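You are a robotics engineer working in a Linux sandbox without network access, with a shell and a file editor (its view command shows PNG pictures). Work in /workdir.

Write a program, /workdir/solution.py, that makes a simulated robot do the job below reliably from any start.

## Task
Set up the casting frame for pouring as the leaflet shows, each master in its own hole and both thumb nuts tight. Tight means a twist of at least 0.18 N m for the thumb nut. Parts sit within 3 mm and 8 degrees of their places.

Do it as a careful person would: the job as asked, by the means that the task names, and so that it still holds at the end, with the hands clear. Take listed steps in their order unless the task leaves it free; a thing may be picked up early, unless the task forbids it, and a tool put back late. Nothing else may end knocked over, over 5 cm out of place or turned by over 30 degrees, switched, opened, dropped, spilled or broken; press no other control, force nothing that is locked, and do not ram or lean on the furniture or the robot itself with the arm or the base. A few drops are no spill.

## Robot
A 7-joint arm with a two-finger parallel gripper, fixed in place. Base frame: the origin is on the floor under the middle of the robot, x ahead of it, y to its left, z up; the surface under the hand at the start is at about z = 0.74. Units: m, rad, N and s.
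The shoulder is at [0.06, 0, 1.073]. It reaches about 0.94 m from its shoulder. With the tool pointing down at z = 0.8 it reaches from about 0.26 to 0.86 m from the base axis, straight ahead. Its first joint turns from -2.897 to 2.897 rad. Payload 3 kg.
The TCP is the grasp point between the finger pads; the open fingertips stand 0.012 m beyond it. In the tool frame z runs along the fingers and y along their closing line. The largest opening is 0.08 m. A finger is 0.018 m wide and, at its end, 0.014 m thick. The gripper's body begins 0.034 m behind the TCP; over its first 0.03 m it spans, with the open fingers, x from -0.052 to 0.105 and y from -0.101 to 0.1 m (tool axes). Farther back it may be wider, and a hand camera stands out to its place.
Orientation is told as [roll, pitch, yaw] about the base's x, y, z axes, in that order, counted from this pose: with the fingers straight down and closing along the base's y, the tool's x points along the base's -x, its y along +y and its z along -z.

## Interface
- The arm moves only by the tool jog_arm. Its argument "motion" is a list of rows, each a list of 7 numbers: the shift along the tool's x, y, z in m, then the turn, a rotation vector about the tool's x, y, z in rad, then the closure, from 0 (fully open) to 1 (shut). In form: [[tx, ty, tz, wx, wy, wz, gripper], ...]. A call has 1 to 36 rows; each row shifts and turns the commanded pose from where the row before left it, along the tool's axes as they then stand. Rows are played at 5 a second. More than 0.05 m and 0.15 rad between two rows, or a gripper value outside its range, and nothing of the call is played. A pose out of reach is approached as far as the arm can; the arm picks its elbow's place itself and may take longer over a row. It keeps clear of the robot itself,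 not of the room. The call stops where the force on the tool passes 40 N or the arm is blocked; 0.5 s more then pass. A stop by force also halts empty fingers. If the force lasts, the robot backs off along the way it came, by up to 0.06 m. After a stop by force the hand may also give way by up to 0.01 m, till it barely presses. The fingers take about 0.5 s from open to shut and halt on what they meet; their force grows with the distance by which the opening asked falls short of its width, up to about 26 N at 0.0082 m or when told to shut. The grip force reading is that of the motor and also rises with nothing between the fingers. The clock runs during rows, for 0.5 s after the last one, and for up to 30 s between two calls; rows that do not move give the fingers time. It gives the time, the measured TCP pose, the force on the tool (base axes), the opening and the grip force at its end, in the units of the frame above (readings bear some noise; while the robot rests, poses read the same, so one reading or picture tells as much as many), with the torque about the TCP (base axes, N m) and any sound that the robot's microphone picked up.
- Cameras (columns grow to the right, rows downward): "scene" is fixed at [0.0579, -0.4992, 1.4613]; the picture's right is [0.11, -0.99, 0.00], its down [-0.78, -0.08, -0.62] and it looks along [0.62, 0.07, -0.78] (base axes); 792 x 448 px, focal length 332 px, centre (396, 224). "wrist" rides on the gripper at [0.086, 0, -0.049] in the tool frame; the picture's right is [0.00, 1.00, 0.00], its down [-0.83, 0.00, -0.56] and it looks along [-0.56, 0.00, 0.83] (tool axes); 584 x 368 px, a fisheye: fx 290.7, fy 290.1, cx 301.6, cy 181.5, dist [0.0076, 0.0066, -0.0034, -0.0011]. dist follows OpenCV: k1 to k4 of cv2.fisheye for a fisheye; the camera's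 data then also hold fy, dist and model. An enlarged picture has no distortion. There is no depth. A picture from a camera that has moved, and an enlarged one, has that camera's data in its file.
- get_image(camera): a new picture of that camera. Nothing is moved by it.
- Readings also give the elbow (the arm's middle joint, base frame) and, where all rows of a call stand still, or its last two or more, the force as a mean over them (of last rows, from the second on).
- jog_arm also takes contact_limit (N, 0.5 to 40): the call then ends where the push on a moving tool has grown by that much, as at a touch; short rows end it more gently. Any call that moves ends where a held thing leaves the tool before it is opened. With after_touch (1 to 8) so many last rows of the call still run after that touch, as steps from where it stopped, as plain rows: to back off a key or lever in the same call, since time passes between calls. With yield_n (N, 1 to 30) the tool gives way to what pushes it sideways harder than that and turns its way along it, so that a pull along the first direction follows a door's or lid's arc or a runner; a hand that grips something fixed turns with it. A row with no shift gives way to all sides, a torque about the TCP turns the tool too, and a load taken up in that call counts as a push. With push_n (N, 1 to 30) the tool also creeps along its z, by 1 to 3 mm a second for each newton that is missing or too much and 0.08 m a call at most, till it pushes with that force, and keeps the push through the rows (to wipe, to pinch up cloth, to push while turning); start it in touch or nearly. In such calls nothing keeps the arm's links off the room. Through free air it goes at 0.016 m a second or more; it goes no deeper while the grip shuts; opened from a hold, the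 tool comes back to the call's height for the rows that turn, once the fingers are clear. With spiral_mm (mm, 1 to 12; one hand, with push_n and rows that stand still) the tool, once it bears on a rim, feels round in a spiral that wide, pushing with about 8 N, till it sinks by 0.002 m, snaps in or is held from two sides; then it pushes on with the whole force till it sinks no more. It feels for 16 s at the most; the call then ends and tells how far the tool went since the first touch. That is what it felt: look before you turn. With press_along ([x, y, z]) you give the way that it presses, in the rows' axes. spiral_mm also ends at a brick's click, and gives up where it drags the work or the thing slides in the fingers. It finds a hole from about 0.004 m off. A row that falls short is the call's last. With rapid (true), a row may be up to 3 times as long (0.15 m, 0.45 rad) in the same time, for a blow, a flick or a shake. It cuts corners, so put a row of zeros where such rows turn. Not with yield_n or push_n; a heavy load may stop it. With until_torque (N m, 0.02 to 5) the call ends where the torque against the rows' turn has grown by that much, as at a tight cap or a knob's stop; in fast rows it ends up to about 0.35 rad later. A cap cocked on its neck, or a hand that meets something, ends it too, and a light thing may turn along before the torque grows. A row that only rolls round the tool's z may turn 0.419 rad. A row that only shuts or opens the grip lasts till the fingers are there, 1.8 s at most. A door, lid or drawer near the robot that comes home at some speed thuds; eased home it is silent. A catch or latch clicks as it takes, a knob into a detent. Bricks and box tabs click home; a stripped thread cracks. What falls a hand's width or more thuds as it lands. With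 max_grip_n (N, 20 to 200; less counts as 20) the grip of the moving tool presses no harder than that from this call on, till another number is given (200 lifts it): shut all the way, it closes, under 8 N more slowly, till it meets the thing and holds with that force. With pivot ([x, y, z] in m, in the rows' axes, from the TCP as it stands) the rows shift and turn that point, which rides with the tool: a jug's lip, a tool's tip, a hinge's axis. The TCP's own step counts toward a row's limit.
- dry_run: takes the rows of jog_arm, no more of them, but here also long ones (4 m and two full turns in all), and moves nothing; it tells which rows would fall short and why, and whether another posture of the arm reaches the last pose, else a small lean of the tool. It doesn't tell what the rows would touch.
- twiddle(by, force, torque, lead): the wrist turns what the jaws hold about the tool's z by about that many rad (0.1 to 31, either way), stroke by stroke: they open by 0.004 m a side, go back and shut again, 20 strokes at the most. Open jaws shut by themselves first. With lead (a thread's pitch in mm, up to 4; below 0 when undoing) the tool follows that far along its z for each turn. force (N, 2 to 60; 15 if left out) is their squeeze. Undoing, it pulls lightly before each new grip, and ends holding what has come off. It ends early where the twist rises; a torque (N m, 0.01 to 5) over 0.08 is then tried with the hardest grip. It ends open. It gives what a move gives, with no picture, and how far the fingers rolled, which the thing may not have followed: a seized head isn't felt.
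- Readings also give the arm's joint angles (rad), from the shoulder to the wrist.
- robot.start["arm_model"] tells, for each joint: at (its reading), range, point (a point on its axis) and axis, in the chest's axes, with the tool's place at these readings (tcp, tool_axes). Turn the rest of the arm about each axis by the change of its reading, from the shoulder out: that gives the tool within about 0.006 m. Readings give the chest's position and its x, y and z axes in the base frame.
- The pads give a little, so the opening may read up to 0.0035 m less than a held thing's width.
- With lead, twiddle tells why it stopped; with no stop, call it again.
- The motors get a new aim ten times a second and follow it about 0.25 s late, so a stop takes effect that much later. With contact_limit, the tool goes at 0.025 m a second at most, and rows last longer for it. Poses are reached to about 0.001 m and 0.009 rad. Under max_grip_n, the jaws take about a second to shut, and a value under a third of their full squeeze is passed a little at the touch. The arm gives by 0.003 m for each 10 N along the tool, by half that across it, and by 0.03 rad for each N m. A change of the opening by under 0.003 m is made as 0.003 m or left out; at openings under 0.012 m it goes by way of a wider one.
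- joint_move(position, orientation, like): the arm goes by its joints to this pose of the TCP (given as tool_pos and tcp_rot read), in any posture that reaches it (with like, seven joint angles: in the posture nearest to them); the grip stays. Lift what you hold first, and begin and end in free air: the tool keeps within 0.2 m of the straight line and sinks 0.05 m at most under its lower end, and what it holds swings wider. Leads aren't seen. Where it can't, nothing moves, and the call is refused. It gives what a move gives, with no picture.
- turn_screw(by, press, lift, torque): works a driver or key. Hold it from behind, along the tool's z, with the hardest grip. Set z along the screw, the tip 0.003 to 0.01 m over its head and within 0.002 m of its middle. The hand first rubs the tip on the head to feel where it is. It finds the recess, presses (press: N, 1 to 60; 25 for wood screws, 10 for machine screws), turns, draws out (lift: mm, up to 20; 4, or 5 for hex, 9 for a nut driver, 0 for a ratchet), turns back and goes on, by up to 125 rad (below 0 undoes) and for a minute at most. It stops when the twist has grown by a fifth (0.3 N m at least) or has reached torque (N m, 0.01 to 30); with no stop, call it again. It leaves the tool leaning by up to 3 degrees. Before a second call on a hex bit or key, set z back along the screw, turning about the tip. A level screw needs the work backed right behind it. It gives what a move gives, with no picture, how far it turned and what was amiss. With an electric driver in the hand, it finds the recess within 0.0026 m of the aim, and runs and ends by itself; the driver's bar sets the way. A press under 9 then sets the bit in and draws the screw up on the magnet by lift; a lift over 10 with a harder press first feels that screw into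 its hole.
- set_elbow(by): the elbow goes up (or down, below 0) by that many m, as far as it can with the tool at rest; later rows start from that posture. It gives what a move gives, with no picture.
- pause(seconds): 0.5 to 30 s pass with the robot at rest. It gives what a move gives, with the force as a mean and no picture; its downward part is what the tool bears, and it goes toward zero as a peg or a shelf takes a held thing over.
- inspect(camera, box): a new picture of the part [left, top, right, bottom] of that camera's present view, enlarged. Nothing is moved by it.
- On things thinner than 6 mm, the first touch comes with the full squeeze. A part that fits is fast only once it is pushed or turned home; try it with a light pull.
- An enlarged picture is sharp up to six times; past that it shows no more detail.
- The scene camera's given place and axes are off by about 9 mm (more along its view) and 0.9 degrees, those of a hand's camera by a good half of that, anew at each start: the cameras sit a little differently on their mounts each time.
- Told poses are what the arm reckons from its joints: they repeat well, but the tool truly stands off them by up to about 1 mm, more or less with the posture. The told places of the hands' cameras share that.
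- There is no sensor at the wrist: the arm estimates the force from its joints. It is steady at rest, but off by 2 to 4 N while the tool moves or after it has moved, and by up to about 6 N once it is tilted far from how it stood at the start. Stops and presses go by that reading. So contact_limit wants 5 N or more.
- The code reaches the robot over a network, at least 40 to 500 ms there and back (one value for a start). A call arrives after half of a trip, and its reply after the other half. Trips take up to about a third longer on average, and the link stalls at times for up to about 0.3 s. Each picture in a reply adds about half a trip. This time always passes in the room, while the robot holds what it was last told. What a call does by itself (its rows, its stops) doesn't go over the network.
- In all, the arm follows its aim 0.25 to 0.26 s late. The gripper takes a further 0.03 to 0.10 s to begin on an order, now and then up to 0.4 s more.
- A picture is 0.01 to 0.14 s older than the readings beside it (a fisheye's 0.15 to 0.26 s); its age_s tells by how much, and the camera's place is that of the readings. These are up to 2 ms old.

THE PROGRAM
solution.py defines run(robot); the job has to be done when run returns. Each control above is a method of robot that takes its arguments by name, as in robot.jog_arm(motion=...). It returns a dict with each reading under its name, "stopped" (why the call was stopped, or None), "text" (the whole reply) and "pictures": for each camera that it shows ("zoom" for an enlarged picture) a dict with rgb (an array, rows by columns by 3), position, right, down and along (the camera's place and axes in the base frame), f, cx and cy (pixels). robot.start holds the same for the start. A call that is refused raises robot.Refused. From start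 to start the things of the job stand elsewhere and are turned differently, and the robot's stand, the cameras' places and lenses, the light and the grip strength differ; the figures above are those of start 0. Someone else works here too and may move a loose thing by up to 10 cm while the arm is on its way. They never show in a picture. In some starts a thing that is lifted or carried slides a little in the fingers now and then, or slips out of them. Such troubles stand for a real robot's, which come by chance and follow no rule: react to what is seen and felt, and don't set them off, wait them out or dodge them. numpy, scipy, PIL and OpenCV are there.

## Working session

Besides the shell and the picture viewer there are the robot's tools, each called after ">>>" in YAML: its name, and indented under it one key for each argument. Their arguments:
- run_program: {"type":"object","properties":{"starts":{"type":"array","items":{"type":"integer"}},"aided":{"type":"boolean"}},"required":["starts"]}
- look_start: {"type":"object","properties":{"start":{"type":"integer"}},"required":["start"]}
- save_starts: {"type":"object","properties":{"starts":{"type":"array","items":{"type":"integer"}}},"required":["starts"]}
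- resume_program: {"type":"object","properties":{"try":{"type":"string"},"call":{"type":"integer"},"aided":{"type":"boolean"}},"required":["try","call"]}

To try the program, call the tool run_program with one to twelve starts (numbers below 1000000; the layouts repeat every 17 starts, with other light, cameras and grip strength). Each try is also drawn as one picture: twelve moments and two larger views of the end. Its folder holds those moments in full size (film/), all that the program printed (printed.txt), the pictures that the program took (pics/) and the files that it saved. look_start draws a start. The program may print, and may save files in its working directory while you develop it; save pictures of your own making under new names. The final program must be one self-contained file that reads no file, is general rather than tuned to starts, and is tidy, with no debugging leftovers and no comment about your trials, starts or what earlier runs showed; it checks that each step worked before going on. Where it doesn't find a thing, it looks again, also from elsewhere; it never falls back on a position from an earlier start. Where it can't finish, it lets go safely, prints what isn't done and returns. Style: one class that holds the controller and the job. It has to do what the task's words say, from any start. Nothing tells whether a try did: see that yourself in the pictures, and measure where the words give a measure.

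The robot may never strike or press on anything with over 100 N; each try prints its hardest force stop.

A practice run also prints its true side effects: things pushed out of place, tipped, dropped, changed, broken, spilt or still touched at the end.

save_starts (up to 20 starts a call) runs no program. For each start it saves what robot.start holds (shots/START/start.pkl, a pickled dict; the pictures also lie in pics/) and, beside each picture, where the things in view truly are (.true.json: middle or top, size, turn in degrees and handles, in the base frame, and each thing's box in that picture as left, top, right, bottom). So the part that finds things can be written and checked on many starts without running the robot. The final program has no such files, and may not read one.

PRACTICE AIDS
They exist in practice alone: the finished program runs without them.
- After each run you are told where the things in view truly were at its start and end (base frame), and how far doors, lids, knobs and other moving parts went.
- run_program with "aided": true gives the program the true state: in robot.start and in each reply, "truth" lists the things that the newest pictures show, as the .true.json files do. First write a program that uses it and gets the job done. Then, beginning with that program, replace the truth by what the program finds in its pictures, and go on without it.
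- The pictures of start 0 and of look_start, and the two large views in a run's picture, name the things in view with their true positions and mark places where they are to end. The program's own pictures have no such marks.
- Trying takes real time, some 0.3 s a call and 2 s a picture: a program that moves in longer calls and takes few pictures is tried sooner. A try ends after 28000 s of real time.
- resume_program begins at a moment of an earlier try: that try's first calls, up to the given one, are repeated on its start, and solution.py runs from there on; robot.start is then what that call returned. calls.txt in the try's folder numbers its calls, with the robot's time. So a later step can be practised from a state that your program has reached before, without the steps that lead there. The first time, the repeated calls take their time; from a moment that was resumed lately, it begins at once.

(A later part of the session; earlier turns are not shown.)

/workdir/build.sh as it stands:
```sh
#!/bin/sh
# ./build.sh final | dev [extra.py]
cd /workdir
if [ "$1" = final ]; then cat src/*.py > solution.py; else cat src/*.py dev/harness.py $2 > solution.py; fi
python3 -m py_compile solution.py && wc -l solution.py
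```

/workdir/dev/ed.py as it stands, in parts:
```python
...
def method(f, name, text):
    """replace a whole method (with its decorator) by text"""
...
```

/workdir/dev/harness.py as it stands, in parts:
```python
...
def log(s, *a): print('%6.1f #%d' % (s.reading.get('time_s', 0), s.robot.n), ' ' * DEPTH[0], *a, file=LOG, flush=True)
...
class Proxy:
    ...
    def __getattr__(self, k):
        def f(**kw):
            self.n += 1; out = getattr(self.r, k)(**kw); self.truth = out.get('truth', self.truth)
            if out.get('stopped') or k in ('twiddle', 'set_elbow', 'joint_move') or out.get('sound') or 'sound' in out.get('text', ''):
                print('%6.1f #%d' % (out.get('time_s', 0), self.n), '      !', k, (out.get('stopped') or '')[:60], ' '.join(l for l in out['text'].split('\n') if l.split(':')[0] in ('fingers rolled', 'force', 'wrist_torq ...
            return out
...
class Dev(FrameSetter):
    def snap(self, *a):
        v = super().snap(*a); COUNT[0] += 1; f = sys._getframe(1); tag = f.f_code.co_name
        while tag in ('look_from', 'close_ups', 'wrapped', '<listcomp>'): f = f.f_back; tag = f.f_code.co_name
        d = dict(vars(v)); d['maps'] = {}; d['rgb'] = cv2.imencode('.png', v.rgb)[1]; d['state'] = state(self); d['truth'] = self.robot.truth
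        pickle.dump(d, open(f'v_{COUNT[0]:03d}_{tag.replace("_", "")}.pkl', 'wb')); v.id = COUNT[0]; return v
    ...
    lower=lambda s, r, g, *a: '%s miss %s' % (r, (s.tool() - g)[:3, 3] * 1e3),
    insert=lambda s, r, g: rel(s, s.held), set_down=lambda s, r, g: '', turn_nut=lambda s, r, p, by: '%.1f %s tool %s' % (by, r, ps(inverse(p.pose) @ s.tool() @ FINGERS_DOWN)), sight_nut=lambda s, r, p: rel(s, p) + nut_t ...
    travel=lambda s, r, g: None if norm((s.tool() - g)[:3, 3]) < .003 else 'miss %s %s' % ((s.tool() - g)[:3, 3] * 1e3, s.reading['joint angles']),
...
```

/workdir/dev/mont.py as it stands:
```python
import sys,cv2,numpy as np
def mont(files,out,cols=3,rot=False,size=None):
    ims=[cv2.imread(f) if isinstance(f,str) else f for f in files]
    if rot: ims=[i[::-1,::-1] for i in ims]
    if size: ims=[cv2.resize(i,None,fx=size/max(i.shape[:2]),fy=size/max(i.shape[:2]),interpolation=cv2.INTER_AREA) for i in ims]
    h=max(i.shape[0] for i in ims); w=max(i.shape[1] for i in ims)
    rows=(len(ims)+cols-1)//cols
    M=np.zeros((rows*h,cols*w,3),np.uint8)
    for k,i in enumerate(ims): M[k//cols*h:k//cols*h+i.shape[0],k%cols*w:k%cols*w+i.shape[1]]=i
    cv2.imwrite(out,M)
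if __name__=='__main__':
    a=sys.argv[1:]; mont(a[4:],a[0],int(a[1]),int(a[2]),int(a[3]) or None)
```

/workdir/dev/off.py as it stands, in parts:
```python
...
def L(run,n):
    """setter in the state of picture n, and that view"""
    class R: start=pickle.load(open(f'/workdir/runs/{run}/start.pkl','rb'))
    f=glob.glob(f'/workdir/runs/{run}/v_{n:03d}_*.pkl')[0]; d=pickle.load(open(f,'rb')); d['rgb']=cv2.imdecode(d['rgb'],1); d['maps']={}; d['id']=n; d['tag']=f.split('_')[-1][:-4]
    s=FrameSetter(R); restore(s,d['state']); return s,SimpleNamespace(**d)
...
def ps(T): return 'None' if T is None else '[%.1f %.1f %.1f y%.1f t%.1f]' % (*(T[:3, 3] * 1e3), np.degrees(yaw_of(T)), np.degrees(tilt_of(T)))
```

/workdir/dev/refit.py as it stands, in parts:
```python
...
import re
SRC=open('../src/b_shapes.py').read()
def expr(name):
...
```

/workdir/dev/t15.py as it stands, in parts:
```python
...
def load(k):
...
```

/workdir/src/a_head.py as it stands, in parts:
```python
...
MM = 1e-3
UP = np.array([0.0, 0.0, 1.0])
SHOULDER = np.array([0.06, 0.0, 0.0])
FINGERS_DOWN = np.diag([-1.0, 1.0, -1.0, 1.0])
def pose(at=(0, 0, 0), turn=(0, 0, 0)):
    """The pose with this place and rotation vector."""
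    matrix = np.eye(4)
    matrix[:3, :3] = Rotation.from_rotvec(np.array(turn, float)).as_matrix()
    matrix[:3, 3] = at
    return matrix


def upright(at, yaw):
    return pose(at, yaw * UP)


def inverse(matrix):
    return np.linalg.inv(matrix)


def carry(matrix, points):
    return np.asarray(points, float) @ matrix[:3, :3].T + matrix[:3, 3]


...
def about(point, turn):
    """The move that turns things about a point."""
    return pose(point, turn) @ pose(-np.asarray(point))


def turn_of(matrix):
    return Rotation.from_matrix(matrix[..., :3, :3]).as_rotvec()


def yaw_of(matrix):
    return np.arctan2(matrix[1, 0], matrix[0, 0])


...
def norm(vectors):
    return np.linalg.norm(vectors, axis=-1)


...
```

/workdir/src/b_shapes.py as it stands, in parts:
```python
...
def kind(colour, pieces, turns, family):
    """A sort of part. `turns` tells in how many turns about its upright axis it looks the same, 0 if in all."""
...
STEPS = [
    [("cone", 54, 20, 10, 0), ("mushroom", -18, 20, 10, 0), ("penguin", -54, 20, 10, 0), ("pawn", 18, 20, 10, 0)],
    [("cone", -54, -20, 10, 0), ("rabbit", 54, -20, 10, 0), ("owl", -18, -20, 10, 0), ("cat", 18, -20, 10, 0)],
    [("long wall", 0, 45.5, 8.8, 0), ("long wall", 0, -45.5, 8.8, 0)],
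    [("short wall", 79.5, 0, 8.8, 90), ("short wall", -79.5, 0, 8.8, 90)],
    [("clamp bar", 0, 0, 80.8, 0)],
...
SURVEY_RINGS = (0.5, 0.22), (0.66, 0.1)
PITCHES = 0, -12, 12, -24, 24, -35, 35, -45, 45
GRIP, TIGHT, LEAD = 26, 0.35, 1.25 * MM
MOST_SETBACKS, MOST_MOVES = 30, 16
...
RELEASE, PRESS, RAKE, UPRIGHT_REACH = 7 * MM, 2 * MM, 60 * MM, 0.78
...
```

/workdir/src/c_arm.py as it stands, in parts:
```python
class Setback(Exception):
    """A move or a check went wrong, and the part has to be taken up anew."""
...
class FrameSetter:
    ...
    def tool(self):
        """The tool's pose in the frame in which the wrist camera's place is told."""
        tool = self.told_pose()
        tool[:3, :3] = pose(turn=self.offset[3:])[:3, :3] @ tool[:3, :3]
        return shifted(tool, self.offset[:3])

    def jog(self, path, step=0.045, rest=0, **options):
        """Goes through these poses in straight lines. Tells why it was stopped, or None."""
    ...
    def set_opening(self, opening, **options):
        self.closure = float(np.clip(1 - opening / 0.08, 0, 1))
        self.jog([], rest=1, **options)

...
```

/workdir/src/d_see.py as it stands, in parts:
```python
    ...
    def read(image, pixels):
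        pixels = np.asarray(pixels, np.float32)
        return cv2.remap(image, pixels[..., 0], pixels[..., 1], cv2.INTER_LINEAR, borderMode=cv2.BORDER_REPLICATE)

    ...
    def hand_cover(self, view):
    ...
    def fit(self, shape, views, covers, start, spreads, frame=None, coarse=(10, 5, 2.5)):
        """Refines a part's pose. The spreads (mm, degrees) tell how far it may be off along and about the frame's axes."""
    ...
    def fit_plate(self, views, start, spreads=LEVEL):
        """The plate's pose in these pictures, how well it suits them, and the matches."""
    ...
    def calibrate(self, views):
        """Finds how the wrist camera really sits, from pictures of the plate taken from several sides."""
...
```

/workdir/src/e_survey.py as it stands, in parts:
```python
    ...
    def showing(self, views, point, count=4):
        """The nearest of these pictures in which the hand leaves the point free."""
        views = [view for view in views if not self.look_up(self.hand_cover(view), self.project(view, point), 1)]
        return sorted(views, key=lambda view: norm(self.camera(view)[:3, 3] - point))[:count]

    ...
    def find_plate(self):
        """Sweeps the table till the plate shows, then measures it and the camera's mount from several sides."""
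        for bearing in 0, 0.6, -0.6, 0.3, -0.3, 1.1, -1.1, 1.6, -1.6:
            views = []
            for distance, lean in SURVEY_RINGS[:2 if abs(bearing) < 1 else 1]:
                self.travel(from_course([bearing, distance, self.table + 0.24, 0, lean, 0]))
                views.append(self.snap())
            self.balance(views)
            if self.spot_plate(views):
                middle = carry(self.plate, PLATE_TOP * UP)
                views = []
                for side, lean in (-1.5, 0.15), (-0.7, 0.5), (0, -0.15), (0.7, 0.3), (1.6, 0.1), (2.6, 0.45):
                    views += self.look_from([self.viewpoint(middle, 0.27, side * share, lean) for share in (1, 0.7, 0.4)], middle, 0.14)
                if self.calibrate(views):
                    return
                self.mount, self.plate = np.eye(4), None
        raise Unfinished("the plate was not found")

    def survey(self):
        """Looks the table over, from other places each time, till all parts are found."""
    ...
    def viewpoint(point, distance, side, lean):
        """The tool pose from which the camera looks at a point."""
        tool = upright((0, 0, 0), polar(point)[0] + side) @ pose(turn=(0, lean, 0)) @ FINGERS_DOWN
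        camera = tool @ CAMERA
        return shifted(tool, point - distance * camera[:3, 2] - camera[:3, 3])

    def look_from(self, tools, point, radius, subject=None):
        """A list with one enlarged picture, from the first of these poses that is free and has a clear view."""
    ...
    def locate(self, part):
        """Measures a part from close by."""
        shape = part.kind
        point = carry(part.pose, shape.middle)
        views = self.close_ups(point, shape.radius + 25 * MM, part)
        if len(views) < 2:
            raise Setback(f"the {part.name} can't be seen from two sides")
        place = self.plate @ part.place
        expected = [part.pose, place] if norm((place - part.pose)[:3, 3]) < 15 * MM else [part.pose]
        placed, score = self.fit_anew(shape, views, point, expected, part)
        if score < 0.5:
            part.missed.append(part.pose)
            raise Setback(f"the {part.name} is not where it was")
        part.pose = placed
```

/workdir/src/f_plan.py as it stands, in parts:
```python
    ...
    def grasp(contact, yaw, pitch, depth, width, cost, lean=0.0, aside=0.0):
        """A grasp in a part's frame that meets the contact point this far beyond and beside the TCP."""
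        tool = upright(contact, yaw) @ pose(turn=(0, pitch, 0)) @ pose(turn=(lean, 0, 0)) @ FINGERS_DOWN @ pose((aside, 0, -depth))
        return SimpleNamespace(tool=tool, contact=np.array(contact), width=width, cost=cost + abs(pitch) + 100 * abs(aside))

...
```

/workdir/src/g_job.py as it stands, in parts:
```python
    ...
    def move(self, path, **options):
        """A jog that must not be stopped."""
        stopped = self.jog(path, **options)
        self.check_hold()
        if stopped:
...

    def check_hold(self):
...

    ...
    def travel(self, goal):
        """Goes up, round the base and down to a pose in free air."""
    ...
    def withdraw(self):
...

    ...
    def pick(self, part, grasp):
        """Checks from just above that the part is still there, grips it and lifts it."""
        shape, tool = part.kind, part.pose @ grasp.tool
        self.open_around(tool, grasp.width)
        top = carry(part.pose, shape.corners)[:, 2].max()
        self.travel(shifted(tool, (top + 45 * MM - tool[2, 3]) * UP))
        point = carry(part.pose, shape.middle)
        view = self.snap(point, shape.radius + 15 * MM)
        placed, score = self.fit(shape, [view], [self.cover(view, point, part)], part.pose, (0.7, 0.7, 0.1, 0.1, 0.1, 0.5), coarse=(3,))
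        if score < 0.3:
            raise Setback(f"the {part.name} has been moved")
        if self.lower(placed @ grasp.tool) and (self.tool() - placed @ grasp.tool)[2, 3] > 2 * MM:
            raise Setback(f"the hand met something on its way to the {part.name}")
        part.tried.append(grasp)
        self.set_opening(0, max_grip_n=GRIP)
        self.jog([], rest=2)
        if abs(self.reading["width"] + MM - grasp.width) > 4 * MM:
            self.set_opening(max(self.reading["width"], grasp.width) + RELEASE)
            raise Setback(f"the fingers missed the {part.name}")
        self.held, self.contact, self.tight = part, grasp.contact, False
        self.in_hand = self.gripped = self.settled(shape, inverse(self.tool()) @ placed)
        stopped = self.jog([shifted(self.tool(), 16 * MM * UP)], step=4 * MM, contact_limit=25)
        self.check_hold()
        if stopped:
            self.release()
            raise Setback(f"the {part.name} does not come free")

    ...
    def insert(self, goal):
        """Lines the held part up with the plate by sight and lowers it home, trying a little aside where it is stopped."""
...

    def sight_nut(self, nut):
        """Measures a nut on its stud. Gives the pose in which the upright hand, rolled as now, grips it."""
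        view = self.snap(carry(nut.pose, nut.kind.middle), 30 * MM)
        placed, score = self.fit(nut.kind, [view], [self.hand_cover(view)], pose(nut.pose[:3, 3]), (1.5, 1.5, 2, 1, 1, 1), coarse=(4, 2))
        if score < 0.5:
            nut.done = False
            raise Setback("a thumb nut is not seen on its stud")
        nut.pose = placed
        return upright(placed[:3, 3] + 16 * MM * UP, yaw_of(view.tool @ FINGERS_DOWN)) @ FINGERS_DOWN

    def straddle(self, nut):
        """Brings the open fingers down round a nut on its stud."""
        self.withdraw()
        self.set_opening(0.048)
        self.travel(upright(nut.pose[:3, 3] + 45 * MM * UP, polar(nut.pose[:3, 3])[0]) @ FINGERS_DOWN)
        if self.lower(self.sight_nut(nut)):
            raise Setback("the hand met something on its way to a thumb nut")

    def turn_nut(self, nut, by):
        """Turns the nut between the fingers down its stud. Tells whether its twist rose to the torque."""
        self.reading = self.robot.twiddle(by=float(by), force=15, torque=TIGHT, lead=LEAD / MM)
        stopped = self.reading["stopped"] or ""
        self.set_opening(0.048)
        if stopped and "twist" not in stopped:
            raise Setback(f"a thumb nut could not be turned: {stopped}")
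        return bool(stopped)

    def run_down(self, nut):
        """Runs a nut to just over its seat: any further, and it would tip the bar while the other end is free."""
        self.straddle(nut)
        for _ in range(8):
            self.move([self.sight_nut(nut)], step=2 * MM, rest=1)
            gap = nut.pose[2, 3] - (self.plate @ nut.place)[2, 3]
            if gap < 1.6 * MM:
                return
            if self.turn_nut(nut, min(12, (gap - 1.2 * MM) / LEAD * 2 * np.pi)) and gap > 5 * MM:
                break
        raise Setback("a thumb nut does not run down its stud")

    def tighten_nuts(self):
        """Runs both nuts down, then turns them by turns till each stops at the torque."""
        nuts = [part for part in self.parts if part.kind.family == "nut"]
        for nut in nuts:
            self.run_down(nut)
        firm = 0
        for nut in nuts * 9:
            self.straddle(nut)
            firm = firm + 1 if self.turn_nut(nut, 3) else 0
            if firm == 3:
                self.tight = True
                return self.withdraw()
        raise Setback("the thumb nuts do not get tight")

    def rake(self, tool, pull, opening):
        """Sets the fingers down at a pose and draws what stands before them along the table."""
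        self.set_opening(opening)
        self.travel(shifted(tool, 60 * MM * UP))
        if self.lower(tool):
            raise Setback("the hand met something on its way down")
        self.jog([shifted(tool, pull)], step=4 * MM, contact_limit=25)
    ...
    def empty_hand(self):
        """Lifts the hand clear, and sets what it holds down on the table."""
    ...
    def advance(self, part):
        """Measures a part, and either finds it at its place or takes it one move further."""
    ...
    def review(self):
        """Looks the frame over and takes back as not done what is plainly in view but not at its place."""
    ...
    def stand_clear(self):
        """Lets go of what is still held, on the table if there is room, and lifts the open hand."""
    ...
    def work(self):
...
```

```bash
cd /workdir/dev && cat t34.py; ls ../runs/016_start3/v_0[0-2]*; cat > t35.py <<'E'
from off import *
for run in sys.argv[1:]:
    fs=sorted(glob.glob(f'../runs/{run}/v_*.pkl'))[:24]
    fp=[int(f.split('_')[-2]) for f in fs if 'findplate' in f]; sv=[int(f.split('_')[-2]) for f in fs if 'survey' in f][:10]
    s,_=L(run,sv[0]); plate0=s.plate; m0=s.mount
    cal=[L(run,i)[1] for i in fp[-6:]]; sweep=[L(run,i)[1] for i in fp[-8:-6]]; sur=[L(run,i)[1] for i in sv]
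    T=[t for v in cal for t in v.truth or [] if 'plate' in t['name']][0]
    print(run,'true',T['centre'],T['yaw'])
    for name,vs in ('six',cal),('+sweep',cal+sweep),('+survey',cal+s.showing(sur,plate0[:3,3],10)):
        s.plate=plate0; s.mount=np.eye(4)
        for v in vs: v.maps={}
        ok=s.calibrate(vs)
        sc=[s.fit_plate([v],s.plate)for v in s.showing(sur,plate0[:3,3],6)]
        print('  ',name,len(vs),ok,s.mount[:3,3]*1e3,turn_of(s.mount)*1e3,ps(s.plate),' '.join('%.2f/%.1f'%(f[1],norm((f[0]-s.plate)[:3,3])*1e3) for f in sc))
E
python3 t35.py 015_start3 016_start3 015_start0 016_start0 016_start1 016_start2
```

```text
from off import *
for run in '016_start3','013_start3','015_start3':
    ids=[int(f.split('_')[-2]) for f in sorted(glob.glob(f'../runs/{run}/v_*_survey.pkl'))][:10]
    s,_=L(run,ids[-1]); vs=[L(run,i)[1] for i in ids]; s.balance(vs); s.held=None
    for p in s.parts: p.pose=None
    print(run)
    for v in vs:
        if v.truth and any('casting' in t['name'] for t in v.truth):
            P,a,_=s.fit_plate([v],s.plate); print('  ',v.id,'%.2f'%a,ps(inverse(s.plate)@P), ps(v.tool@FINGERS_DOWN))
../runs/016_start3/v_001_findplate.pkl
../runs/016_start3/v_002_findplate.pkl
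../runs/016_start3/v_003_findplate.pkl
../runs/016_start3/v_004_findplate.pkl
../runs/016_start3/v_005_findplate.pkl
../runs/016_start3/v_006_findplate.pkl
../runs/016_start3/v_007_findplate.pkl
../runs/016_start3/v_008_findplate.pkl
../runs/016_start3/v_009_survey.pkl
../runs/016_start3/v_010_survey.pkl
../runs/016_start3/v_011_survey.pkl
../runs/016_start3/v_012_survey.pkl
../runs/016_start3/v_013_survey.pkl
../runs/016_start3/v_014_survey.pkl
../runs/016_start3/v_015_survey.pkl
../runs/016_start3/v_016_survey.pkl
../runs/016_start3/v_017_survey.pkl
../runs/016_start3/v_018_survey.pkl
../runs/016_start3/v_019_locate.pkl
../runs/016_start3/v_020_locate.pkl
../runs/016_start3/v_021_locate.pkl
../runs/016_start3/v_022_pick.pkl
../runs/016_start3/v_023_measureheld.pkl
../runs/016_start3/v_024_insert.pkl
../runs/016_start3/v_025_measureheld.pkl
../runs/016_start3/v_026_insert.pkl
../runs/016_start3/v_027_locate.pkl
../runs/016_start3/v_028_locate.pkl
../runs/016_start3/v_029_locate.pkl
015_start3 true [0.615, -0.086, 0.794] -95.0
   six 6 True [-0.6   0.85  5.25] [-2.03  1.42 -1.67] [614.3 -87.2 739.7 y-95.0 t0.0] 0.65/1.3 0.70/1.5 0.73/1.4 0.76/2.4 0.79/2.0 0.75/0.5
   +sweep 8 True [-0.28  0.65  5.25] [-2.75  0.29 -1.62] [614.2 -87.2 739.6 y-95.0 t0.0] 0.66/1.4 0.70/1.4 0.74/1.5 0.76/2.2 0.79/2.1 0.75/0.4
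   +survey 14 True [-0.78  0.73  5.21] [-2.54  1.98  4.83] [614.2 -87.2 739.5 y-95.4 t0.0] 0.65/0.8 0.70/1.4 0.72/1.1 0.77/0.9 0.74/1.7 0.81/0.6
016_start3 true [0.615, -0.086, 0.794] -95.0
   six 6 True [-1.42  0.88  5.08] [-2.26  4.42 -8.66] [614.3 -87.2 739.9 y-94.6 t0.0] 0.68/2.3 0.69/1.5 0.71/2.8 0.74/4.6 0.72/1.4 0.78/3.4
   +sweep 8 True [-1.02  0.42  5.2 ] [-3.8   2.92 -3.35] [614.3 -87.2 739.8 y-94.9 t0.0] 0.68/1.6 0.70/1.5 0.70/1.5 0.75/3.2 0.73/0.6 0.79/2.3
   +survey 14 True [-0.87  1.01  5.01] [-1.79  2.33  4.38] [614.2 -87.2 739.8 y-95.3 t0.0] 0.68/0.9 0.70/1.6 0.70/1.3 0.75/1.3 0.73/1.5 0.79/0.5
015_start0 true [0.638, -0.043, 0.794] -88.0
   six 6 True [ 5.58 -3.5  -1.26] [-7.85 -1.43  3.25] [638.4 -42.9 739.7 y-88.0 t0.0] 0.60/1.5 0.69/0.2 0.70/1.9 0.66/2.7 0.77/1.1 0.72/2.3
   +sweep 8 True [ 5.21 -3.6  -1.36] [-8.14 -0.11 -3.62] [638.3 -43.0 739.7 y-87.6 t0.0] 0.60/1.2 0.70/1.4 0.69/1.8 0.68/1.2 0.77/1.9 0.73/0.7
   +survey 14 True [ 4.9  -3.78 -1.57] [-8.98  1.17 -0.86] [638.3 -42.9 739.6 y-87.8 t0.0] 0.60/1.1 0.71/1.1 0.69/1.8 0.65/1.5 0.77/0.9 0.72/1.3
016_start0 true [0.638, -0.043, 0.794] -88.0
   six 6 True [ 5.43 -3.88 -0.79] [-8.19 -0.48 -0.62] [638.4 -42.9 739.2 y-87.8 t0.0] 0.59/1.2 0.71/1.0 0.69/1.9 0.65/2.2 0.76/1.6 0.72/2.7
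   +sweep 8 True [ 5.28 -4.12 -0.79] [-9.01  0.08 -4.81] [638.4 -42.9 739.1 y-87.5 t0.0] 0.60/1.3 0.70/2.0 0.69/1.8 0.64/1.0 0.75/2.1 0.72/1.6
   +survey 14 True [ 4.43 -4.04 -1.07] [-8.9   3.15 -2.08] [638.4 -42.9 739.1 y-87.6 t0.0] 0.59/1.3 0.69/1.4 0.69/1.7 0.66/1.4 0.77/1.2 0.72/2.4
016_start1 true [0.633, -0.095, 0.794] -99.0
   six 6 True [-0.12 -3.64  0.3 ] [-1.62  0.46  4.1 ] [632.7 -96.0 739.5 y-99.0 t0.0] 0.67/0.9 0.72/0.6 0.73/2.1 0.72/1.7 0.80/2.4 0.78/0.3
   +sweep 8 True [ 0.08 -4.    0.32] [-2.94 -0.21  3.44] [632.7 -96.0 739.5 y-98.9 t0.0] 0.66/0.9 0.72/0.6 0.74/2.2 0.72/1.6 0.80/2.5 0.78/0.2
   +survey 14 True [-0.79 -3.59 -0.01] [-1.7   2.93  8.44] [632.6 -96.0 739.5 y-99.2 t0.0] 0.66/0.5 0.72/0.7 0.76/1.0 0.70/1.2 0.78/1.0 0.80/1.0
016_start2 true [0.754, -0.118, 0.794] 0.0
   six 6 True [0.1  2.57 3.5 ] [-4.71  1.86 -3.41] [754.6 -118.0 739.9 y0.7 t0.0] 0.66/1.3 0.76/0.6 0.76/3.0 0.74/2.2 0.82/3.3 0.79/1.6
   +sweep 7 True [0.64 1.54 3.49] [-8.51 -0.06 -4.03] [754.6 -117.9 739.9 y0.7 t0.0] 0.67/1.4 0.76/0.7 0.74/2.9 0.76/2.1 0.82/3.3 0.81/1.4
   +survey 12 True [0.75 0.54 2.94] [-12.94  -0.61   2.39] [754.5 -117.9 740.2 y0.3 t0.0] 0.69/1.1 0.76/0.5 0.77/1.7 0.77/0.8 0.82/1.1 0.81/0.5
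```

```bash
cd /workdir/dev && sed -i "s/for name,vs in .*/for name,vs in ('+2',cal+[sur[1],sur[3]]),('+4',cal+[sur[1],sur[3],sur[6],sur[8]]):/" t35.py && python3 t35.py 015_start3 016_start3 015_start0 016_start0 016_start1 016_start2
```

```text
015_start3 true [0.615, -0.086, 0.794] -95.0
   +2 8 True [-0.59  0.74  5.2 ] [-2.49  1.29  3.36] [614.2 -87.2 739.6 y-95.3 t0.0] 0.65/0.9 0.70/1.5 0.71/1.1 0.77/1.3 0.80/1.0 0.75/1.4
   +4 10 True [-0.64  0.86  5.26] [-2.02  1.4   5.78] [614.2 -87.2 739.6 y-95.4 t0.0] 0.66/0.9 0.69/1.5 0.71/1.2 0.77/0.5 0.80/0.5 0.73/1.9
016_start3 true [0.615, -0.086, 0.794] -95.0
   +2 8 True [-1.06  0.71  5.05] [-2.82  2.95  3.08] [614.3 -87.2 739.9 y-95.3 t0.0] 0.69/1.0 0.70/1.5 0.70/1.1 0.77/1.7 0.73/1.2 0.80/0.9
   +4 10 True [-1.07  1.17  5.06] [-1.2   2.99  5.01] [614.3 -87.2 739.8 y-95.4 t0.0] 0.66/1.0 0.69/1.4 0.69/1.3 0.76/1.2 0.72/1.6 0.80/0.4
015_start0 true [0.638, -0.043, 0.794] -88.0
   +2 8 True [ 5.15 -3.93 -1.33] [-9.38  0.18  0.22] [638.3 -42.9 739.6 y-87.8 t0.0] 0.61/1.1 0.70/0.4 0.70/1.8 0.67/1.6 0.77/1.3 0.72/1.5
   +4 10 True [ 5.23 -3.63 -1.39] [-8.36 -0.1  -0.02] [638.3 -42.9 739.6 y-87.8 t0.0] 0.59/1.1 0.70/0.4 0.70/1.8 0.66/1.5 0.76/1.3 0.73/1.4
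016_start0 true [0.638, -0.043, 0.794] -88.0
   +2 8 True [ 4.73 -4.44 -0.8 ] [-10.22   2.11  -2.05] [638.4 -42.9 739.1 y-87.6 t0.0] 0.60/1.1 0.70/1.3 0.69/1.7 0.66/1.7 0.76/1.4 0.73/2.4
   +4 10 True [ 4.9  -3.95 -0.93] [-8.51  1.46 -1.66] [638.4 -42.9 739.1 y-87.7 t0.0] 0.59/1.1 0.68/1.1 0.69/1.8 0.66/1.7 0.76/1.4 0.73/2.4
016_start1 true [0.633, -0.095, 0.794] -99.0
   +2 8 True [-0.32 -3.99  0.27] [-2.91  1.2   5.71] [632.6 -95.9 739.5 y-99.1 t0.0] 0.67/0.8 0.73/0.4 0.74/1.6 0.73/1.6 0.80/1.9 0.79/0.5
   +4 10 True [-0.6  -3.35  0.18] [-0.69  2.15  8.45] [632.6 -95.9 739.5 y-99.2 t0.0] 0.67/0.7 0.73/0.8 0.75/0.9 0.72/1.6 0.77/1.2 0.79/1.3
016_start2 true [0.754, -0.118, 0.794] 0.0
   +2 8 True [0.46 0.93 3.27] [-10.96   0.42   1.16] [754.6 -117.9 740.0 y0.4 t0.0] 0.68/1.2 0.76/0.4 0.76/2.1 0.75/1.3 0.82/1.6 0.81/0.8
   +4 10 True [0.69 1.08 3.19] [-10.59  -0.35   2.19] [754.5 -117.9 740.0 y0.3 t0.0] 0.69/1.1 0.76/0.6 0.76/1.9 0.77/1.3 0.82/1.4 0.82/0.7
```

```bash
cd /workdir && python3 - <<'E'
import sys; sys.path.insert(0,'/workdir/dev'); from ed import *
sub('e_survey.py','''                for side, lean in (-1.5, 0.15), (-0.7, 0.5), (0, -0.15), (0.7, 0.3), (1.6, 0.1), (2.6, 0.45):
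                    views += self.look_from([self.viewpoint(middle, 0.27, side * share, lean) for share in (1, 0.7, 0.4)], middle, 0.14)
''','''                for swing, side, lean in CALIBRATION_VIEWS:
                    tools = [about(SHOULDER, swing * UP) @ self.viewpoint(middle, 0.27, side * share, lean) for share in (1, 0.7, 0.4)]
                    views += self.look_from(tools, middle, 0.14)
''')
sub('b_shapes.py','''PITCHES = ''','''CALIBRATION_VIEWS = (0, 0, -0.15), (0, -0.7, 0.5), (0, -1.5, 0.15), (0.3, 0, 0.2), (0, 0.7, 0.3), (0, 2.6, 0.45), (0, 1.6, 0.1), (-0.3, 0, 0.2)
PITCHES = ''')
sub('g_job.py','''            self.set_opening(max(self.reading["width"], grasp.width) + RELEASE)
''','''            part.missed.append(part.pose)
            self.set_opening(max(self.reading["width"], grasp.width) + RELEASE)
''')
method('g_job.py','sight_nut','''
    def sight_nut(self, nut):
        """Measures a nut on its stud. Gives the pose in which the upright hand, rolled as now, grips it."""
        view = self.snap(carry(nut.pose, nut.kind.middle), 30 * MM)
        placed, score = self.fit(nut.kind, [view], [self.hand_cover(view)], pose(nut.pose[:3, 3]), (1.5, 1.5, 2, 1, 1, 1), coarse=(4, 2))
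        if score < 0.5:
            nut.done = False
            raise Setback("a thumb nut is not seen on its stud")
        nut.pose = placed
        return upright(placed[:3, 3] + 16 * MM * UP, yaw_of(view.tool @ FINGERS_DOWN)) @ FINGERS_DOWN
''')
method('g_job.py','turn_nut','')
method('g_job.py','run_down','''
    def run_down(self, nut):
        """Runs a nut to just over its seat: any further, and it would tip the bar while the other end is free."""
        self.straddle(nut)
        for _ in range(8):
            self.move([self.sight_nut(nut)], step=2 * MM, rest=1)
            gap = nut.pose[2, 3] - (self.plate @ nut.place)[2, 3]
            if gap < 1.6 * MM:
                return
            turn = min(12, (gap - 1.1 * MM) / LEAD * 2 * np.pi)
            self.reading = self.robot.twiddle(by=float(turn), force=15, torque=TIGHT, lead=LEAD / MM)
            jammed = self.reading["stopped"]
            self.set_opening(NUT_OPENING)
            if jammed and gap < 2.5 * MM:
                return
        raise Setback("a thumb nut does not run down its stud")

    def twist_nut(self):
        """Gives the nut between the fingers one stroke, which ends at the torque. Tells the twist that the nut bore."""
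        def rolled(angle):
            return [centred @ upright((0, 0, 0), angle)]

        centred = self.tool()
        self.move(rolled(-1.0) + rolled(-0.85), rest=2)
        idle = self.reading["wrist_torque"][2]
        self.set_opening(0, max_grip_n=200)
        self.jog(rolled(0.85), step=5 * MM, rest=2, until_torque=TIGHT)
        twist = self.reading["wrist_torque"][2] - idle
        self.set_opening(NUT_OPENING)
        self.move(rolled(0))
        return twist
''')
method('g_job.py','tighten_nuts','''
    def tighten_nuts(self):
        """Runs both nuts down, then twists them by turns till each in a row has borne the twist that counts as tight."""
        nuts = [part for part in self.parts if part.kind.family == "nut"]
        for nut in nuts:
            self.run_down(nut)
        firm = 0
        for nut in nuts * 10:
            self.straddle(nut)
            firm = firm + 1 if self.twist_nut() > LEAST_TWIST else 0
            if firm == 3:
                self.tight = True
                return self.withdraw()
        raise Setback("the thumb nuts do not get tight")
''')
sub('g_job.py','self.set_opening(0.048)','self.set_opening(NUT_OPENING)')
sub('b_shapes.py','GRIP, TIGHT, LEAD = 26, 0.35, 1.25 * MM','GRIP, NUT_OPENING, LEAD = 26, 48 * MM, 1.25 * MM\nTIGHT, LEAST_TWIST = 0.3, 0.21')
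h=open('/workdir/dev/harness.py').read()
a=h.index("turn_nut=lambda"); b=h.index("sight_nut=lambda")
h=h[:a]+"twist_nut=lambda s, r: '%.3f' % r, "+h[b:]
h=h.replace("if out.get('stopped') or k in","if out.get('stopped') or 'until_torque' in kw or k in")
open('/workdir/dev/harness.py','w').write(h)
E
cat > dev/x_nuts.py <<'E'

def proceed_nomasters(self):
    if self.unsure:
        self.empty_hand(); self.survey(); self.unsure = False
    part = next((part for part in self.parts if not part.done and part.kind.family != 'master'), None)
    progress = len(STEPS) + self.tight if part is None else part.step
    if progress > max(self.reviewed, 2):
        self.review(); self.reviewed = progress
    elif part is not None: self.advance(part)
    elif not self.tight: self.tighten_nuts()
    else: return True
    return False
Dev.proceed = proceed_nomasters
def fine_twist(self):
    centred = self.tool(); rolled = lambda angle: [centred @ upright((0, 0, 0), angle)]
    out = []
    self.move(rolled(-1.0), rest=2); out.append(self.reading['wrist_torque'][2])
    for a in -0.93, -0.86, -0.79:
        self.move(rolled(a), rest=2); out.append(self.reading['wrist_torque'][2])
    self.set_opening(0, max_grip_n=200); self.jog([], rest=2); out.append(self.reading['wrist_torque'][2]); log(self, 'idle', out, 'grip', self.reading['finger_force'], self.reading['width']); out = []
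    for a in np.arange(-0.7, 0.5, 0.12):
        self.jog(rolled(a), step=5 * MM, rest=2); out.append(self.reading['wrist_torque'][2])
    self.set_opening(NUT_OPENING); self.jog([], rest=2); log(self, 'turn', out, 'open', self.reading['wrist_torque'][2]); self.move(rolled(0))
def main(s):
    s.work()
    for nut in [p for p in s.parts if p.kind.family == 'nut' and p.done]:
        s.straddle(nut); fine_twist(s); s.sight_nut(nut)
    s.stand_clear()
E
./build.sh dev dev/x_nuts.py
```

```text
1818 solution.py
```

```bash
cd /workdir && cat > dev/mklay.py <<'E'
import glob,json,pickle
out={}
for k in range(17):
    s=pickle.load(open(f'/workdir/shots/{k}/start.pkl','rb'))
    T=[]
    for f in glob.glob(f'/workdir/shots/{k}/pics/*.true.json'):
        d=json.load(open(f)); T+=d if isinstance(d,list) else d.get('things',d)
    out[k]=[t for t in T if 'plate' in t['name']][0]['centre'][:2]+[[t for t in T if 'plate' in t['name']][0]['yaw']]
print('LAYOUTS =',out)
E
python3 dev/mklay.py | tee dev/layouts.py; grep -n "slipped\|does not sit" runs/01[56]*/log.txt | cut -c1-200; cat runs/016_start3/printed.txt
```

```text
LAYOUTS = {0: [0.638, -0.043, -88.0], 1: [0.633, -0.095, -99.0], 2: [0.754, -0.118, 0.0], 3: [0.615, -0.086, -95.0], 4: [0.703, 0.005, 91.0], 5: [0.662, 0.012, -90.0], 6: [0.667, -0.075, -91.0], 7: [0.656, -0.209, -94.0], 8: [0.532, 0.5, -42.0], 9: [0.7, -0.129, -86.0], 10: [0.66, 0.015, -90.0], 11: [0.65, 0.17, -93.0], 12: [0.646, -0.008, -82.0], 13: [0.676, -0.02, 1.0], 14: [0.67, -0.035, -89.0], 15: [0.625, -0.065, -9.0], 16: [0.464, 0.54, -38.0]}
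runs/015_start3/log.txt:678:3439.2 #1763  SETBACK in travel the thumb nut slipped out of the fingers
runs/015_start3/log.txt:688:3504.7 #1803  SETBACK in travel the thumb nut slipped out of the fingers
runs/015_start3/log.txt:1218:4314.5 #2367  SETBACK in measure_held the thumb nut does not sit in the fingers as it should
runs/016_start0/log.txt:62: 223.9 #136  SETBACK in measure_held the penguin does not sit in the fingers as it should
runs/016_start3/log.txt:62: 247.7 #137  SETBACK in travel the penguin slipped out of the fingers
runs/016_start3/log.txt:152: 650.5 #357  SETBACK in travel the penguin slipped out of the fingers
Trying again: the penguin slipped out of the fingers.
Trying again: the penguin slipped out of the fingers.
Stopped, since the penguin could not be put in its place. Not done: placing the penguin, placing the pawn, placing the cone, placing the rabbit, placing the owl, placing the cat, placing the long wall, placing the long wall, placing the short wall, placing the short wall, placing the clamp bar, placing the thumb nut, placing the thumb nut, tightening the nuts.
```

```bash
cd /workdir && sed -n 48,64p runs/016_start3/log.txt | cut -c1-220; echo ...; sed -n 135,154p runs/016_start3/log.txt | cut -c1-220; echo; sed -n 50,64p runs/016_start0/log.txt | cut -c1-220; echo; sed -n 664,690p runs/015_start3/log.txt | cut -c1-220; grep -n -A16 "===== penguin move 0" runs/015_start3/log.txt runs/016_start1/log.txt runs/016_start2/log.txt| grep "plan_\|pick\|measure_held" | cut -c1-220
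```

```text
 199.0 #108  fit_plate v39 0.00 moved [-0.1 -0.3 0.0 y0.1 t0.0]
 202.2 #110  lower False miss [-0.5 -0.8  0.5]
 205.0 #111       ! jog_arm stopped in row 9: the force on the tool changed by as much a force: [-0.7, -1.6, 0.8] wrist_torque: [0.06, -0.01, 0.25] width: 0.0235
 205.0 #111  insert [0.0 0.2 -0.5 y0.0 t0.2]
 209.4 #114  ===== mushroom move 1 1 real 217
 218.7 #120  fit_anew v40 [636.0 -71.1 749.6 y-98.3 t1.0] 0.88
 218.7 #120  is_home True [-0.8 -0.5 -0.4 y-3.6 t1.0]
 218.7 #120  ===== penguin move 0 2 real 224
 230.2 #126  fit_anew v43 [493.7 -251.1 740.0 y13.3 t0.0] 0.93
 230.2 #126  plan_placing at [-0.  -1.2 39.9] pitch 0 w 23.0 goal [639.4 -36.0 749.9 y-94.7 t0.0]
 235.3 #129  fit v46 0.96 moved [0.0 -0.5 -0.0 y-0.1 t0.0]
 242.3 #133  lower False miss [-0.6  0.8 -0.4]
 246.1 #136  pick width 19.9 force [-0.4, -0.8, 0.4] [-0.3  1.4 39.7] [  0.5   0.1 -15. ]
 247.7 #137       ! jog_arm stopped in row 4: the held thing left the tool; the commande force: [0.3, -0.8, 0.1] wrist_torque: [-0.08, -0.08, -0.1] width: 0.0 heard: thud
 247.7 #137  SETBACK in travel the penguin slipped out of the fingers
 249.8 #139  empty_hand 
 274.6 #159  fit_plate v54 0.65 moved [0.6 -1.4 -0.0 y-0.1 t0.0]
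...
 584.4 #320  fit_anew v87 [437.8 -593.8 754.2 y59.7 t98.7] 0.93
 584.4 #320  plan_parking penguin at [ 7.8 -8.2 21.3] pitch 90 w 23.5 goal [392.9 -444.0 754.3 y74.7 t98.7]
 591.9 #323  fit v90 0.96 moved [-0.4 -0.4 0.3 y0.0 t0.1]
 598.2 #327  lower False miss [-0.  -0.1 -0.2]
 602.5 #330  pick width 22.3 force [-0.9, 0.4, -0.4] [-21.2   0.2  11.1] [-35.2 -84.8  35.2]
 606.0 #332  fit v91 0.98 moved [-0.2 -0.0 0.4 y-0.7 t0.5]
 606.0 #332  measure_held [-20.7   0.1  11.2] [-34.2 -84.8  35. ] TRUE d[-0.9  2.   0. ] tilt 98 vs 98
 611.7 #336  lower False miss [ 0.3 -0.7  0.3]
 614.0 #337       ! jog_arm stopped in row 8: the force on the tool changed by as much a force: [-1.3, -0.9, 1.6] wrist_torque: [0.0, -0.07, 0.08] width: 0.0223
 619.0 #340  set_down 
 619.0 #340  ===== penguin move 8 2 real 529
 628.9 #346  fit_anew v92 [393.9 -443.6 754.3 y74.6 t98.5] 0.89
 628.9 #346  plan_parking penguin at [ 7.8 -8.2 21.3] pitch 90 w 23.5 goal [441.5 -590.1 754.3 y59.6 t98.5]
 636.7 #349  fit v95 0.95 moved [-0.6 -0.5 0.5 y-0.0 t0.1]
 643.0 #353  lower False miss [ 0.7  0.5 -0.1]
 647.3 #356  pick width 22.3 force [0.4, 0.2, -0.2] [-20.9   0.4  11.1] [-34.7 -85.3  35.2]
 650.5 #357       ! jog_arm stopped in row 13: the held thing left the tool; the command force: [0.0, 0.2, -0.8] wrist_torque: [-0.31, 0.02, 0.07] width: 0.0 heard: thud
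 650.5 #357  SETBACK in travel the penguin slipped out of the fingers
 654.5 #359  empty_hand 
 678.6 #379  fit_plate v103 0.62 moved [0.2 0.2 -0.0 y0.5 t0.0]

 202.5 #121  fit v44 0.98 moved [-0.4 0.2 -0.0 y-0.1 t0.0]
 208.6 #125  lower False miss [-0.   0.2  0.1]
 211.9 #128  pick width 17.6 force [0.2, 1.4, -0.2] [ 7.2  1.3 44.5] [ -1.6  11.9 -14.7]
 217.2 #130  fit v45 0.39 moved [-1.1 0.2 -0.1 y0.1 t1.0]
 217.2 #130  fit v45 0.97 moved [2.5 -6.7 0.9 y-1.4 t10.9]
 217.2 #130  fit v45 0.57 moved [9.7 -4.3 3.7 y-4.8 t15.4]
 217.2 #130  measure_held [ 6.4 -5.8 43.8] [-12.6  12.  -15. ] TRUE d[-0.6 -0.8 -0.1] tilt 11 vs 11
 217.2 #131  fit_plate v46 0.79 moved [-0.2 -0.0 0.0 y0.1 t0.0]
 223.9 #135  lower False miss [-0.1 -0.1 -0.5]
 223.9 #136  fit v47 0.19 moved [0.0 0.0 -0.0 y-0.0 t0.2]
 223.9 #136  fit v47 0.19 moved [0.0 0.0 -0.1 y0.1 t0.6]
 223.9 #136  fit v47 0.19 moved [8.7 4.0 0.9 y-5.7 t6.2]
 223.9 #136  SETBACK in measure_held the penguin does not sit in the fingers as it should
 226.7 #137  plan_parking penguin at [-3.2 -3.6 44.4] pitch 17 w 17.6 goal [428.0 310.0 739.2 y15.0 t0.0]
 231.9 #139  fit v48 0.96 moved [0.1 0.1 -0.1 y0.0 t0.2]

3213.7 #1740  lower False miss [-0.5  0.3  0.4]
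3216.3 #1741       ! jog_arm stopped in row 10: the force on the tool changed by as much  force: [-0.2, -1.5, 0.5] wrist_torque: [-0.15, 0.01, 0.15] width: 0.0288
3216.3 #1741  insert [0.4 1.4 8.4 y0.0 t0.4]
3278.3 #1742       ! twiddle  force: [1.0, -1.1, 0.7] wrist_torque: [-0.1, -0.02, 0.12] width: 0.0447 fingers rolled: 18.5
3337.5 #1743       ! twiddle  force: [0.3, -1.0, 0.4] wrist_torque: [-0.09, 0.01, 0.03] width: 0.0445 fingers rolled: 15.708
3409.2 #1744       ! twiddle the grip shut on nothing force: [1.0, -2.0, 0.6] wrist_torque: [0.03, -0.02, 0.02] width: 0.0 fingers rolled: 10.297
3412.0 #1746  tighten False
3421.8 #1752  fit_anew v584 [629.1 20.4 831.4 y-106.8 t1.7] 0.86
3421.8 #1752  is_home False [-1.3 5.0 -0.3 y-0.0 t1.7]
3421.8 #1752  plan_placing at [ 0.1 -0.1 16.9] pitch 0 w 30.0 goal [624.0 20.6 831.7 y-109.9 t0.0]
3427.7 #1755  fit v587 0.85 moved [0.1 -0.4 0.0 y0.0 t0.0]
3433.8 #1759  lower False miss [0.4 0.1 0.5]
3438.1 #1762  pick width 29.6 force [-0.3, -2.6, -10.6] [ 0.2 -0.  17.5] [  -0.1   -0.3 -135.1]
3439.2 #1763       ! jog_arm stopped in row 4: the held thing left the tool; the commande force: [0.4, -0.5, 1.2] wrist_torque: [-0.22, -0.03, 0.02] width: 0.0
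3439.2 #1763  SETBACK in travel the thumb nut slipped out of the fingers
3441.4 #1765  empty_hand 
3466.7 #1785  fit_plate v595 0.10 moved [17.5 11.2 -0.0 y-1.7 t0.0]
3466.7 #1785  spot_parts leaflet [839.8 -105.6 739.7 y-92.0 t0.0] missing []
3487.6 #1792  fit_anew v598 [474.6 121.5 739.7 y17.7 t0.0] 0.85
3487.6 #1792  plan_placing at [ 0.3  0.  17. ] pitch 0 w 29.9 goal [624.0 20.6 831.7 y25.1 t0.0]
3493.2 #1795  fit v601 0.92 moved [-0.3 -0.0 0.1 y-0.0 t0.0]
3499.3 #1799  lower False miss [-0.5  0.3  0.5]
3503.4 #1802  pick width 28.6 force [0.2, -1.2, -1.0] [-0.1 -0.  17.5] [-0.1  0.1 -0.4]
3504.7 #1803       ! jog_arm stopped in row 4: the held thing left the tool; the commande force: [0.4, -0.6, -0.6] wrist_torque: [-0.11, -0.07, -0.02] width: 0.0
3504.7 #1803  SETBACK in travel the thumb nut slipped out of the fingers
3507.3 #1805  empty_hand 
3533.0 #1825  fit_plate v609 0.20 moved [-11.2 12.4 -0.0 y-1.2 t0.0]
runs/016_start1/log.txt-66- 339.2 #169  plan_parking penguin at [-4.8  1.5 23.6] pitch 45 w 26.2 goal [356.0 -618.0 739.5 y-150.0 t0.0]
runs/016_start1/log.txt-69- 367.1 #180  pick width 25.1 force [-0.3, 1.6, 0.4] [-12.9   0.2  20.6] [  63.4   -8.5 -153. ]
runs/016_start1/log.txt-71- 377.7 #183  measure_held [-12.5   0.3  20.4] [  62.9   -8.8 -153.2] TRUE d[-1.4 -0.5 -1. ] tilt 1 vs 0
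runs/016_start1/log.txt-77- 402.5 #197  plan_placing at [-1.2  0.1 32.1] pitch 0 w 25.3 goal [660.9 -45.5 749.5 y-99.0 t0.0]
runs/016_start1/log.txt-80- 422.9 #207  pick width 23.9 force [0.8, 3.1, -2.1] [ 1.5 -0.3 32.2] [   0.1   -0.3 -164.6]
runs/016_start2/log.txt-70- 315.7 #167  plan_placing at [-1.2  0.1 32.1] pitch 0 w 25.3 goal [700.6 -98.1 749.9 y0.2 t0.0]
runs/016_start2/log.txt-73- 332.9 #177  pick width 23.8 force [-0.4, -0.1, -1.4] [ 0.9 -0.3 31.9] [   0.4   -0.3 -165. ]
runs/016_start2/log.txt-75- 339.3 #179  measure_held [ 1.3 -0.  31.6] [   0.4   -0.2 -164.2] TRUE d[-0.  -0.6 -0.2] tilt 0 vs 0
runs/016_start2/log.txt-81- 346.3 #185  measure_held [ 1.3 -0.  31.7] [   0.5   -0.2 -164.3] TRUE d[ 0.2 -0.2 -0.2] tilt 0 vs 0
```

```bash
cd /workdir && cat > dev/x_exp.py <<'E'

exec(open('/workdir/dev/layouts.py').read()) if False else None
def layout_of(s):
    t = [t for t in s.robot.start['truth'] if 'plate' in t['name']][0]
    return min(LAYOUTS, key=lambda k: norm(np.array(LAYOUTS[k][:2]) - t['centre'][:2]) + abs(LAYOUTS[k][2] - t['yaw']) * 1e-3)
EXP = SimpleNamespace(skip=(), drop=(), tighten=True, over=0.0)
def proceed_some(self):
    if self.unsure:
        self.empty_hand(); self.survey(); self.unsure = False
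    part = next((part for part in self.parts if not part.done and part.kind.family not in EXP.skip and part.name not in EXP.skip), None)
    if part is None and not EXP.tighten: return True
    progress = len(STEPS) + self.tight if part is None else part.step
    if progress > max(self.reviewed, 2 * ('master' in EXP.skip)):
        self.review(); self.reviewed = progress
    elif part is not None: self.advance(part)
    elif not self.tight: self.tighten_nuts()
    else: return True
    return False
Dev.proceed = proceed_some
plain_insert = Dev.insert
def dropping_insert(self, goal):
    part = self.held
    if (part.name in EXP.drop or part.kind.family in EXP.drop) and not getattr(part, 'dropped', 0):
        part.dropped = 1; self.withdraw(); k = [p is part for p in self.parts].index(True)
        here = self.tool(); there = goal @ inverse(self.in_hand)
        if EXP.over: self.travel(pose(np.r_[(there - here)[:2, 3] * EXP.over, 0]) @ here)
        self.move([self.tool() @ pose(turn=(0.2 * np.cos(k), 0.3 * np.sin(k + 1), 0))], rest=1)
        log(self, 'DROPPING', part.name); self.set_opening(0.08); self.set_opening(0); self.check_hold()
    return plain_insert(self, goal)
Dev.insert = dropping_insert
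def fine_twist(self):
    centred = self.tool(); rolled = lambda angle: [centred @ upright((0, 0, 0), angle)]
    out = []
    self.move(rolled(-1.0), rest=2); out.append(self.reading['wrist_torque'][2])
    for a in -0.93, -0.86, -0.79:
        self.move(rolled(a), rest=2); out.append(self.reading['wrist_torque'][2])
    self.set_opening(0, max_grip_n=200); self.jog([], rest=2); out.append(self.reading['wrist_torque'][2]); log(self, 'idle', out, 'grip', self.reading['finger_force'], self.reading['width']); out = []
    for a in np.arange(-0.7, 0.5, 0.12):
        self.jog(rolled(a), step=5 * MM, rest=2); out.append(self.reading['wrist_torque'][2])
    self.set_opening(NUT_OPENING); self.jog([], rest=2); log(self, 'turn', out, 'open', self.reading['wrist_torque'][2]); self.move(rolled(0))
MOST_SETBACKS = 16
def main(s):
    vars(EXP).update(PLANS.get(layout_of(s), {})); log(s, 'EXP', layout_of(s), EXP)
    s.work()
    if EXP.tighten:
        for nut in [p for p in s.parts if p.kind.family == 'nut' and p.done]:
            s.straddle(nut); fine_twist(s); s.sight_nut(nut)
        s.stand_clear()
E
sed -i '/^exec(open/d' dev/x_exp.py
cat > dev/plans.py <<'E'
PLANS = {2: dict(skip=('master',)), 7: dict(skip=('wall', 'bar', 'nut'), tighten=False, drop=('master',))}
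E
cat dev/layouts.py dev/plans.py dev/x_exp.py > dev/x_all.py; ./build.sh dev dev/x_all.py
```

```text
1839 solution.py
```

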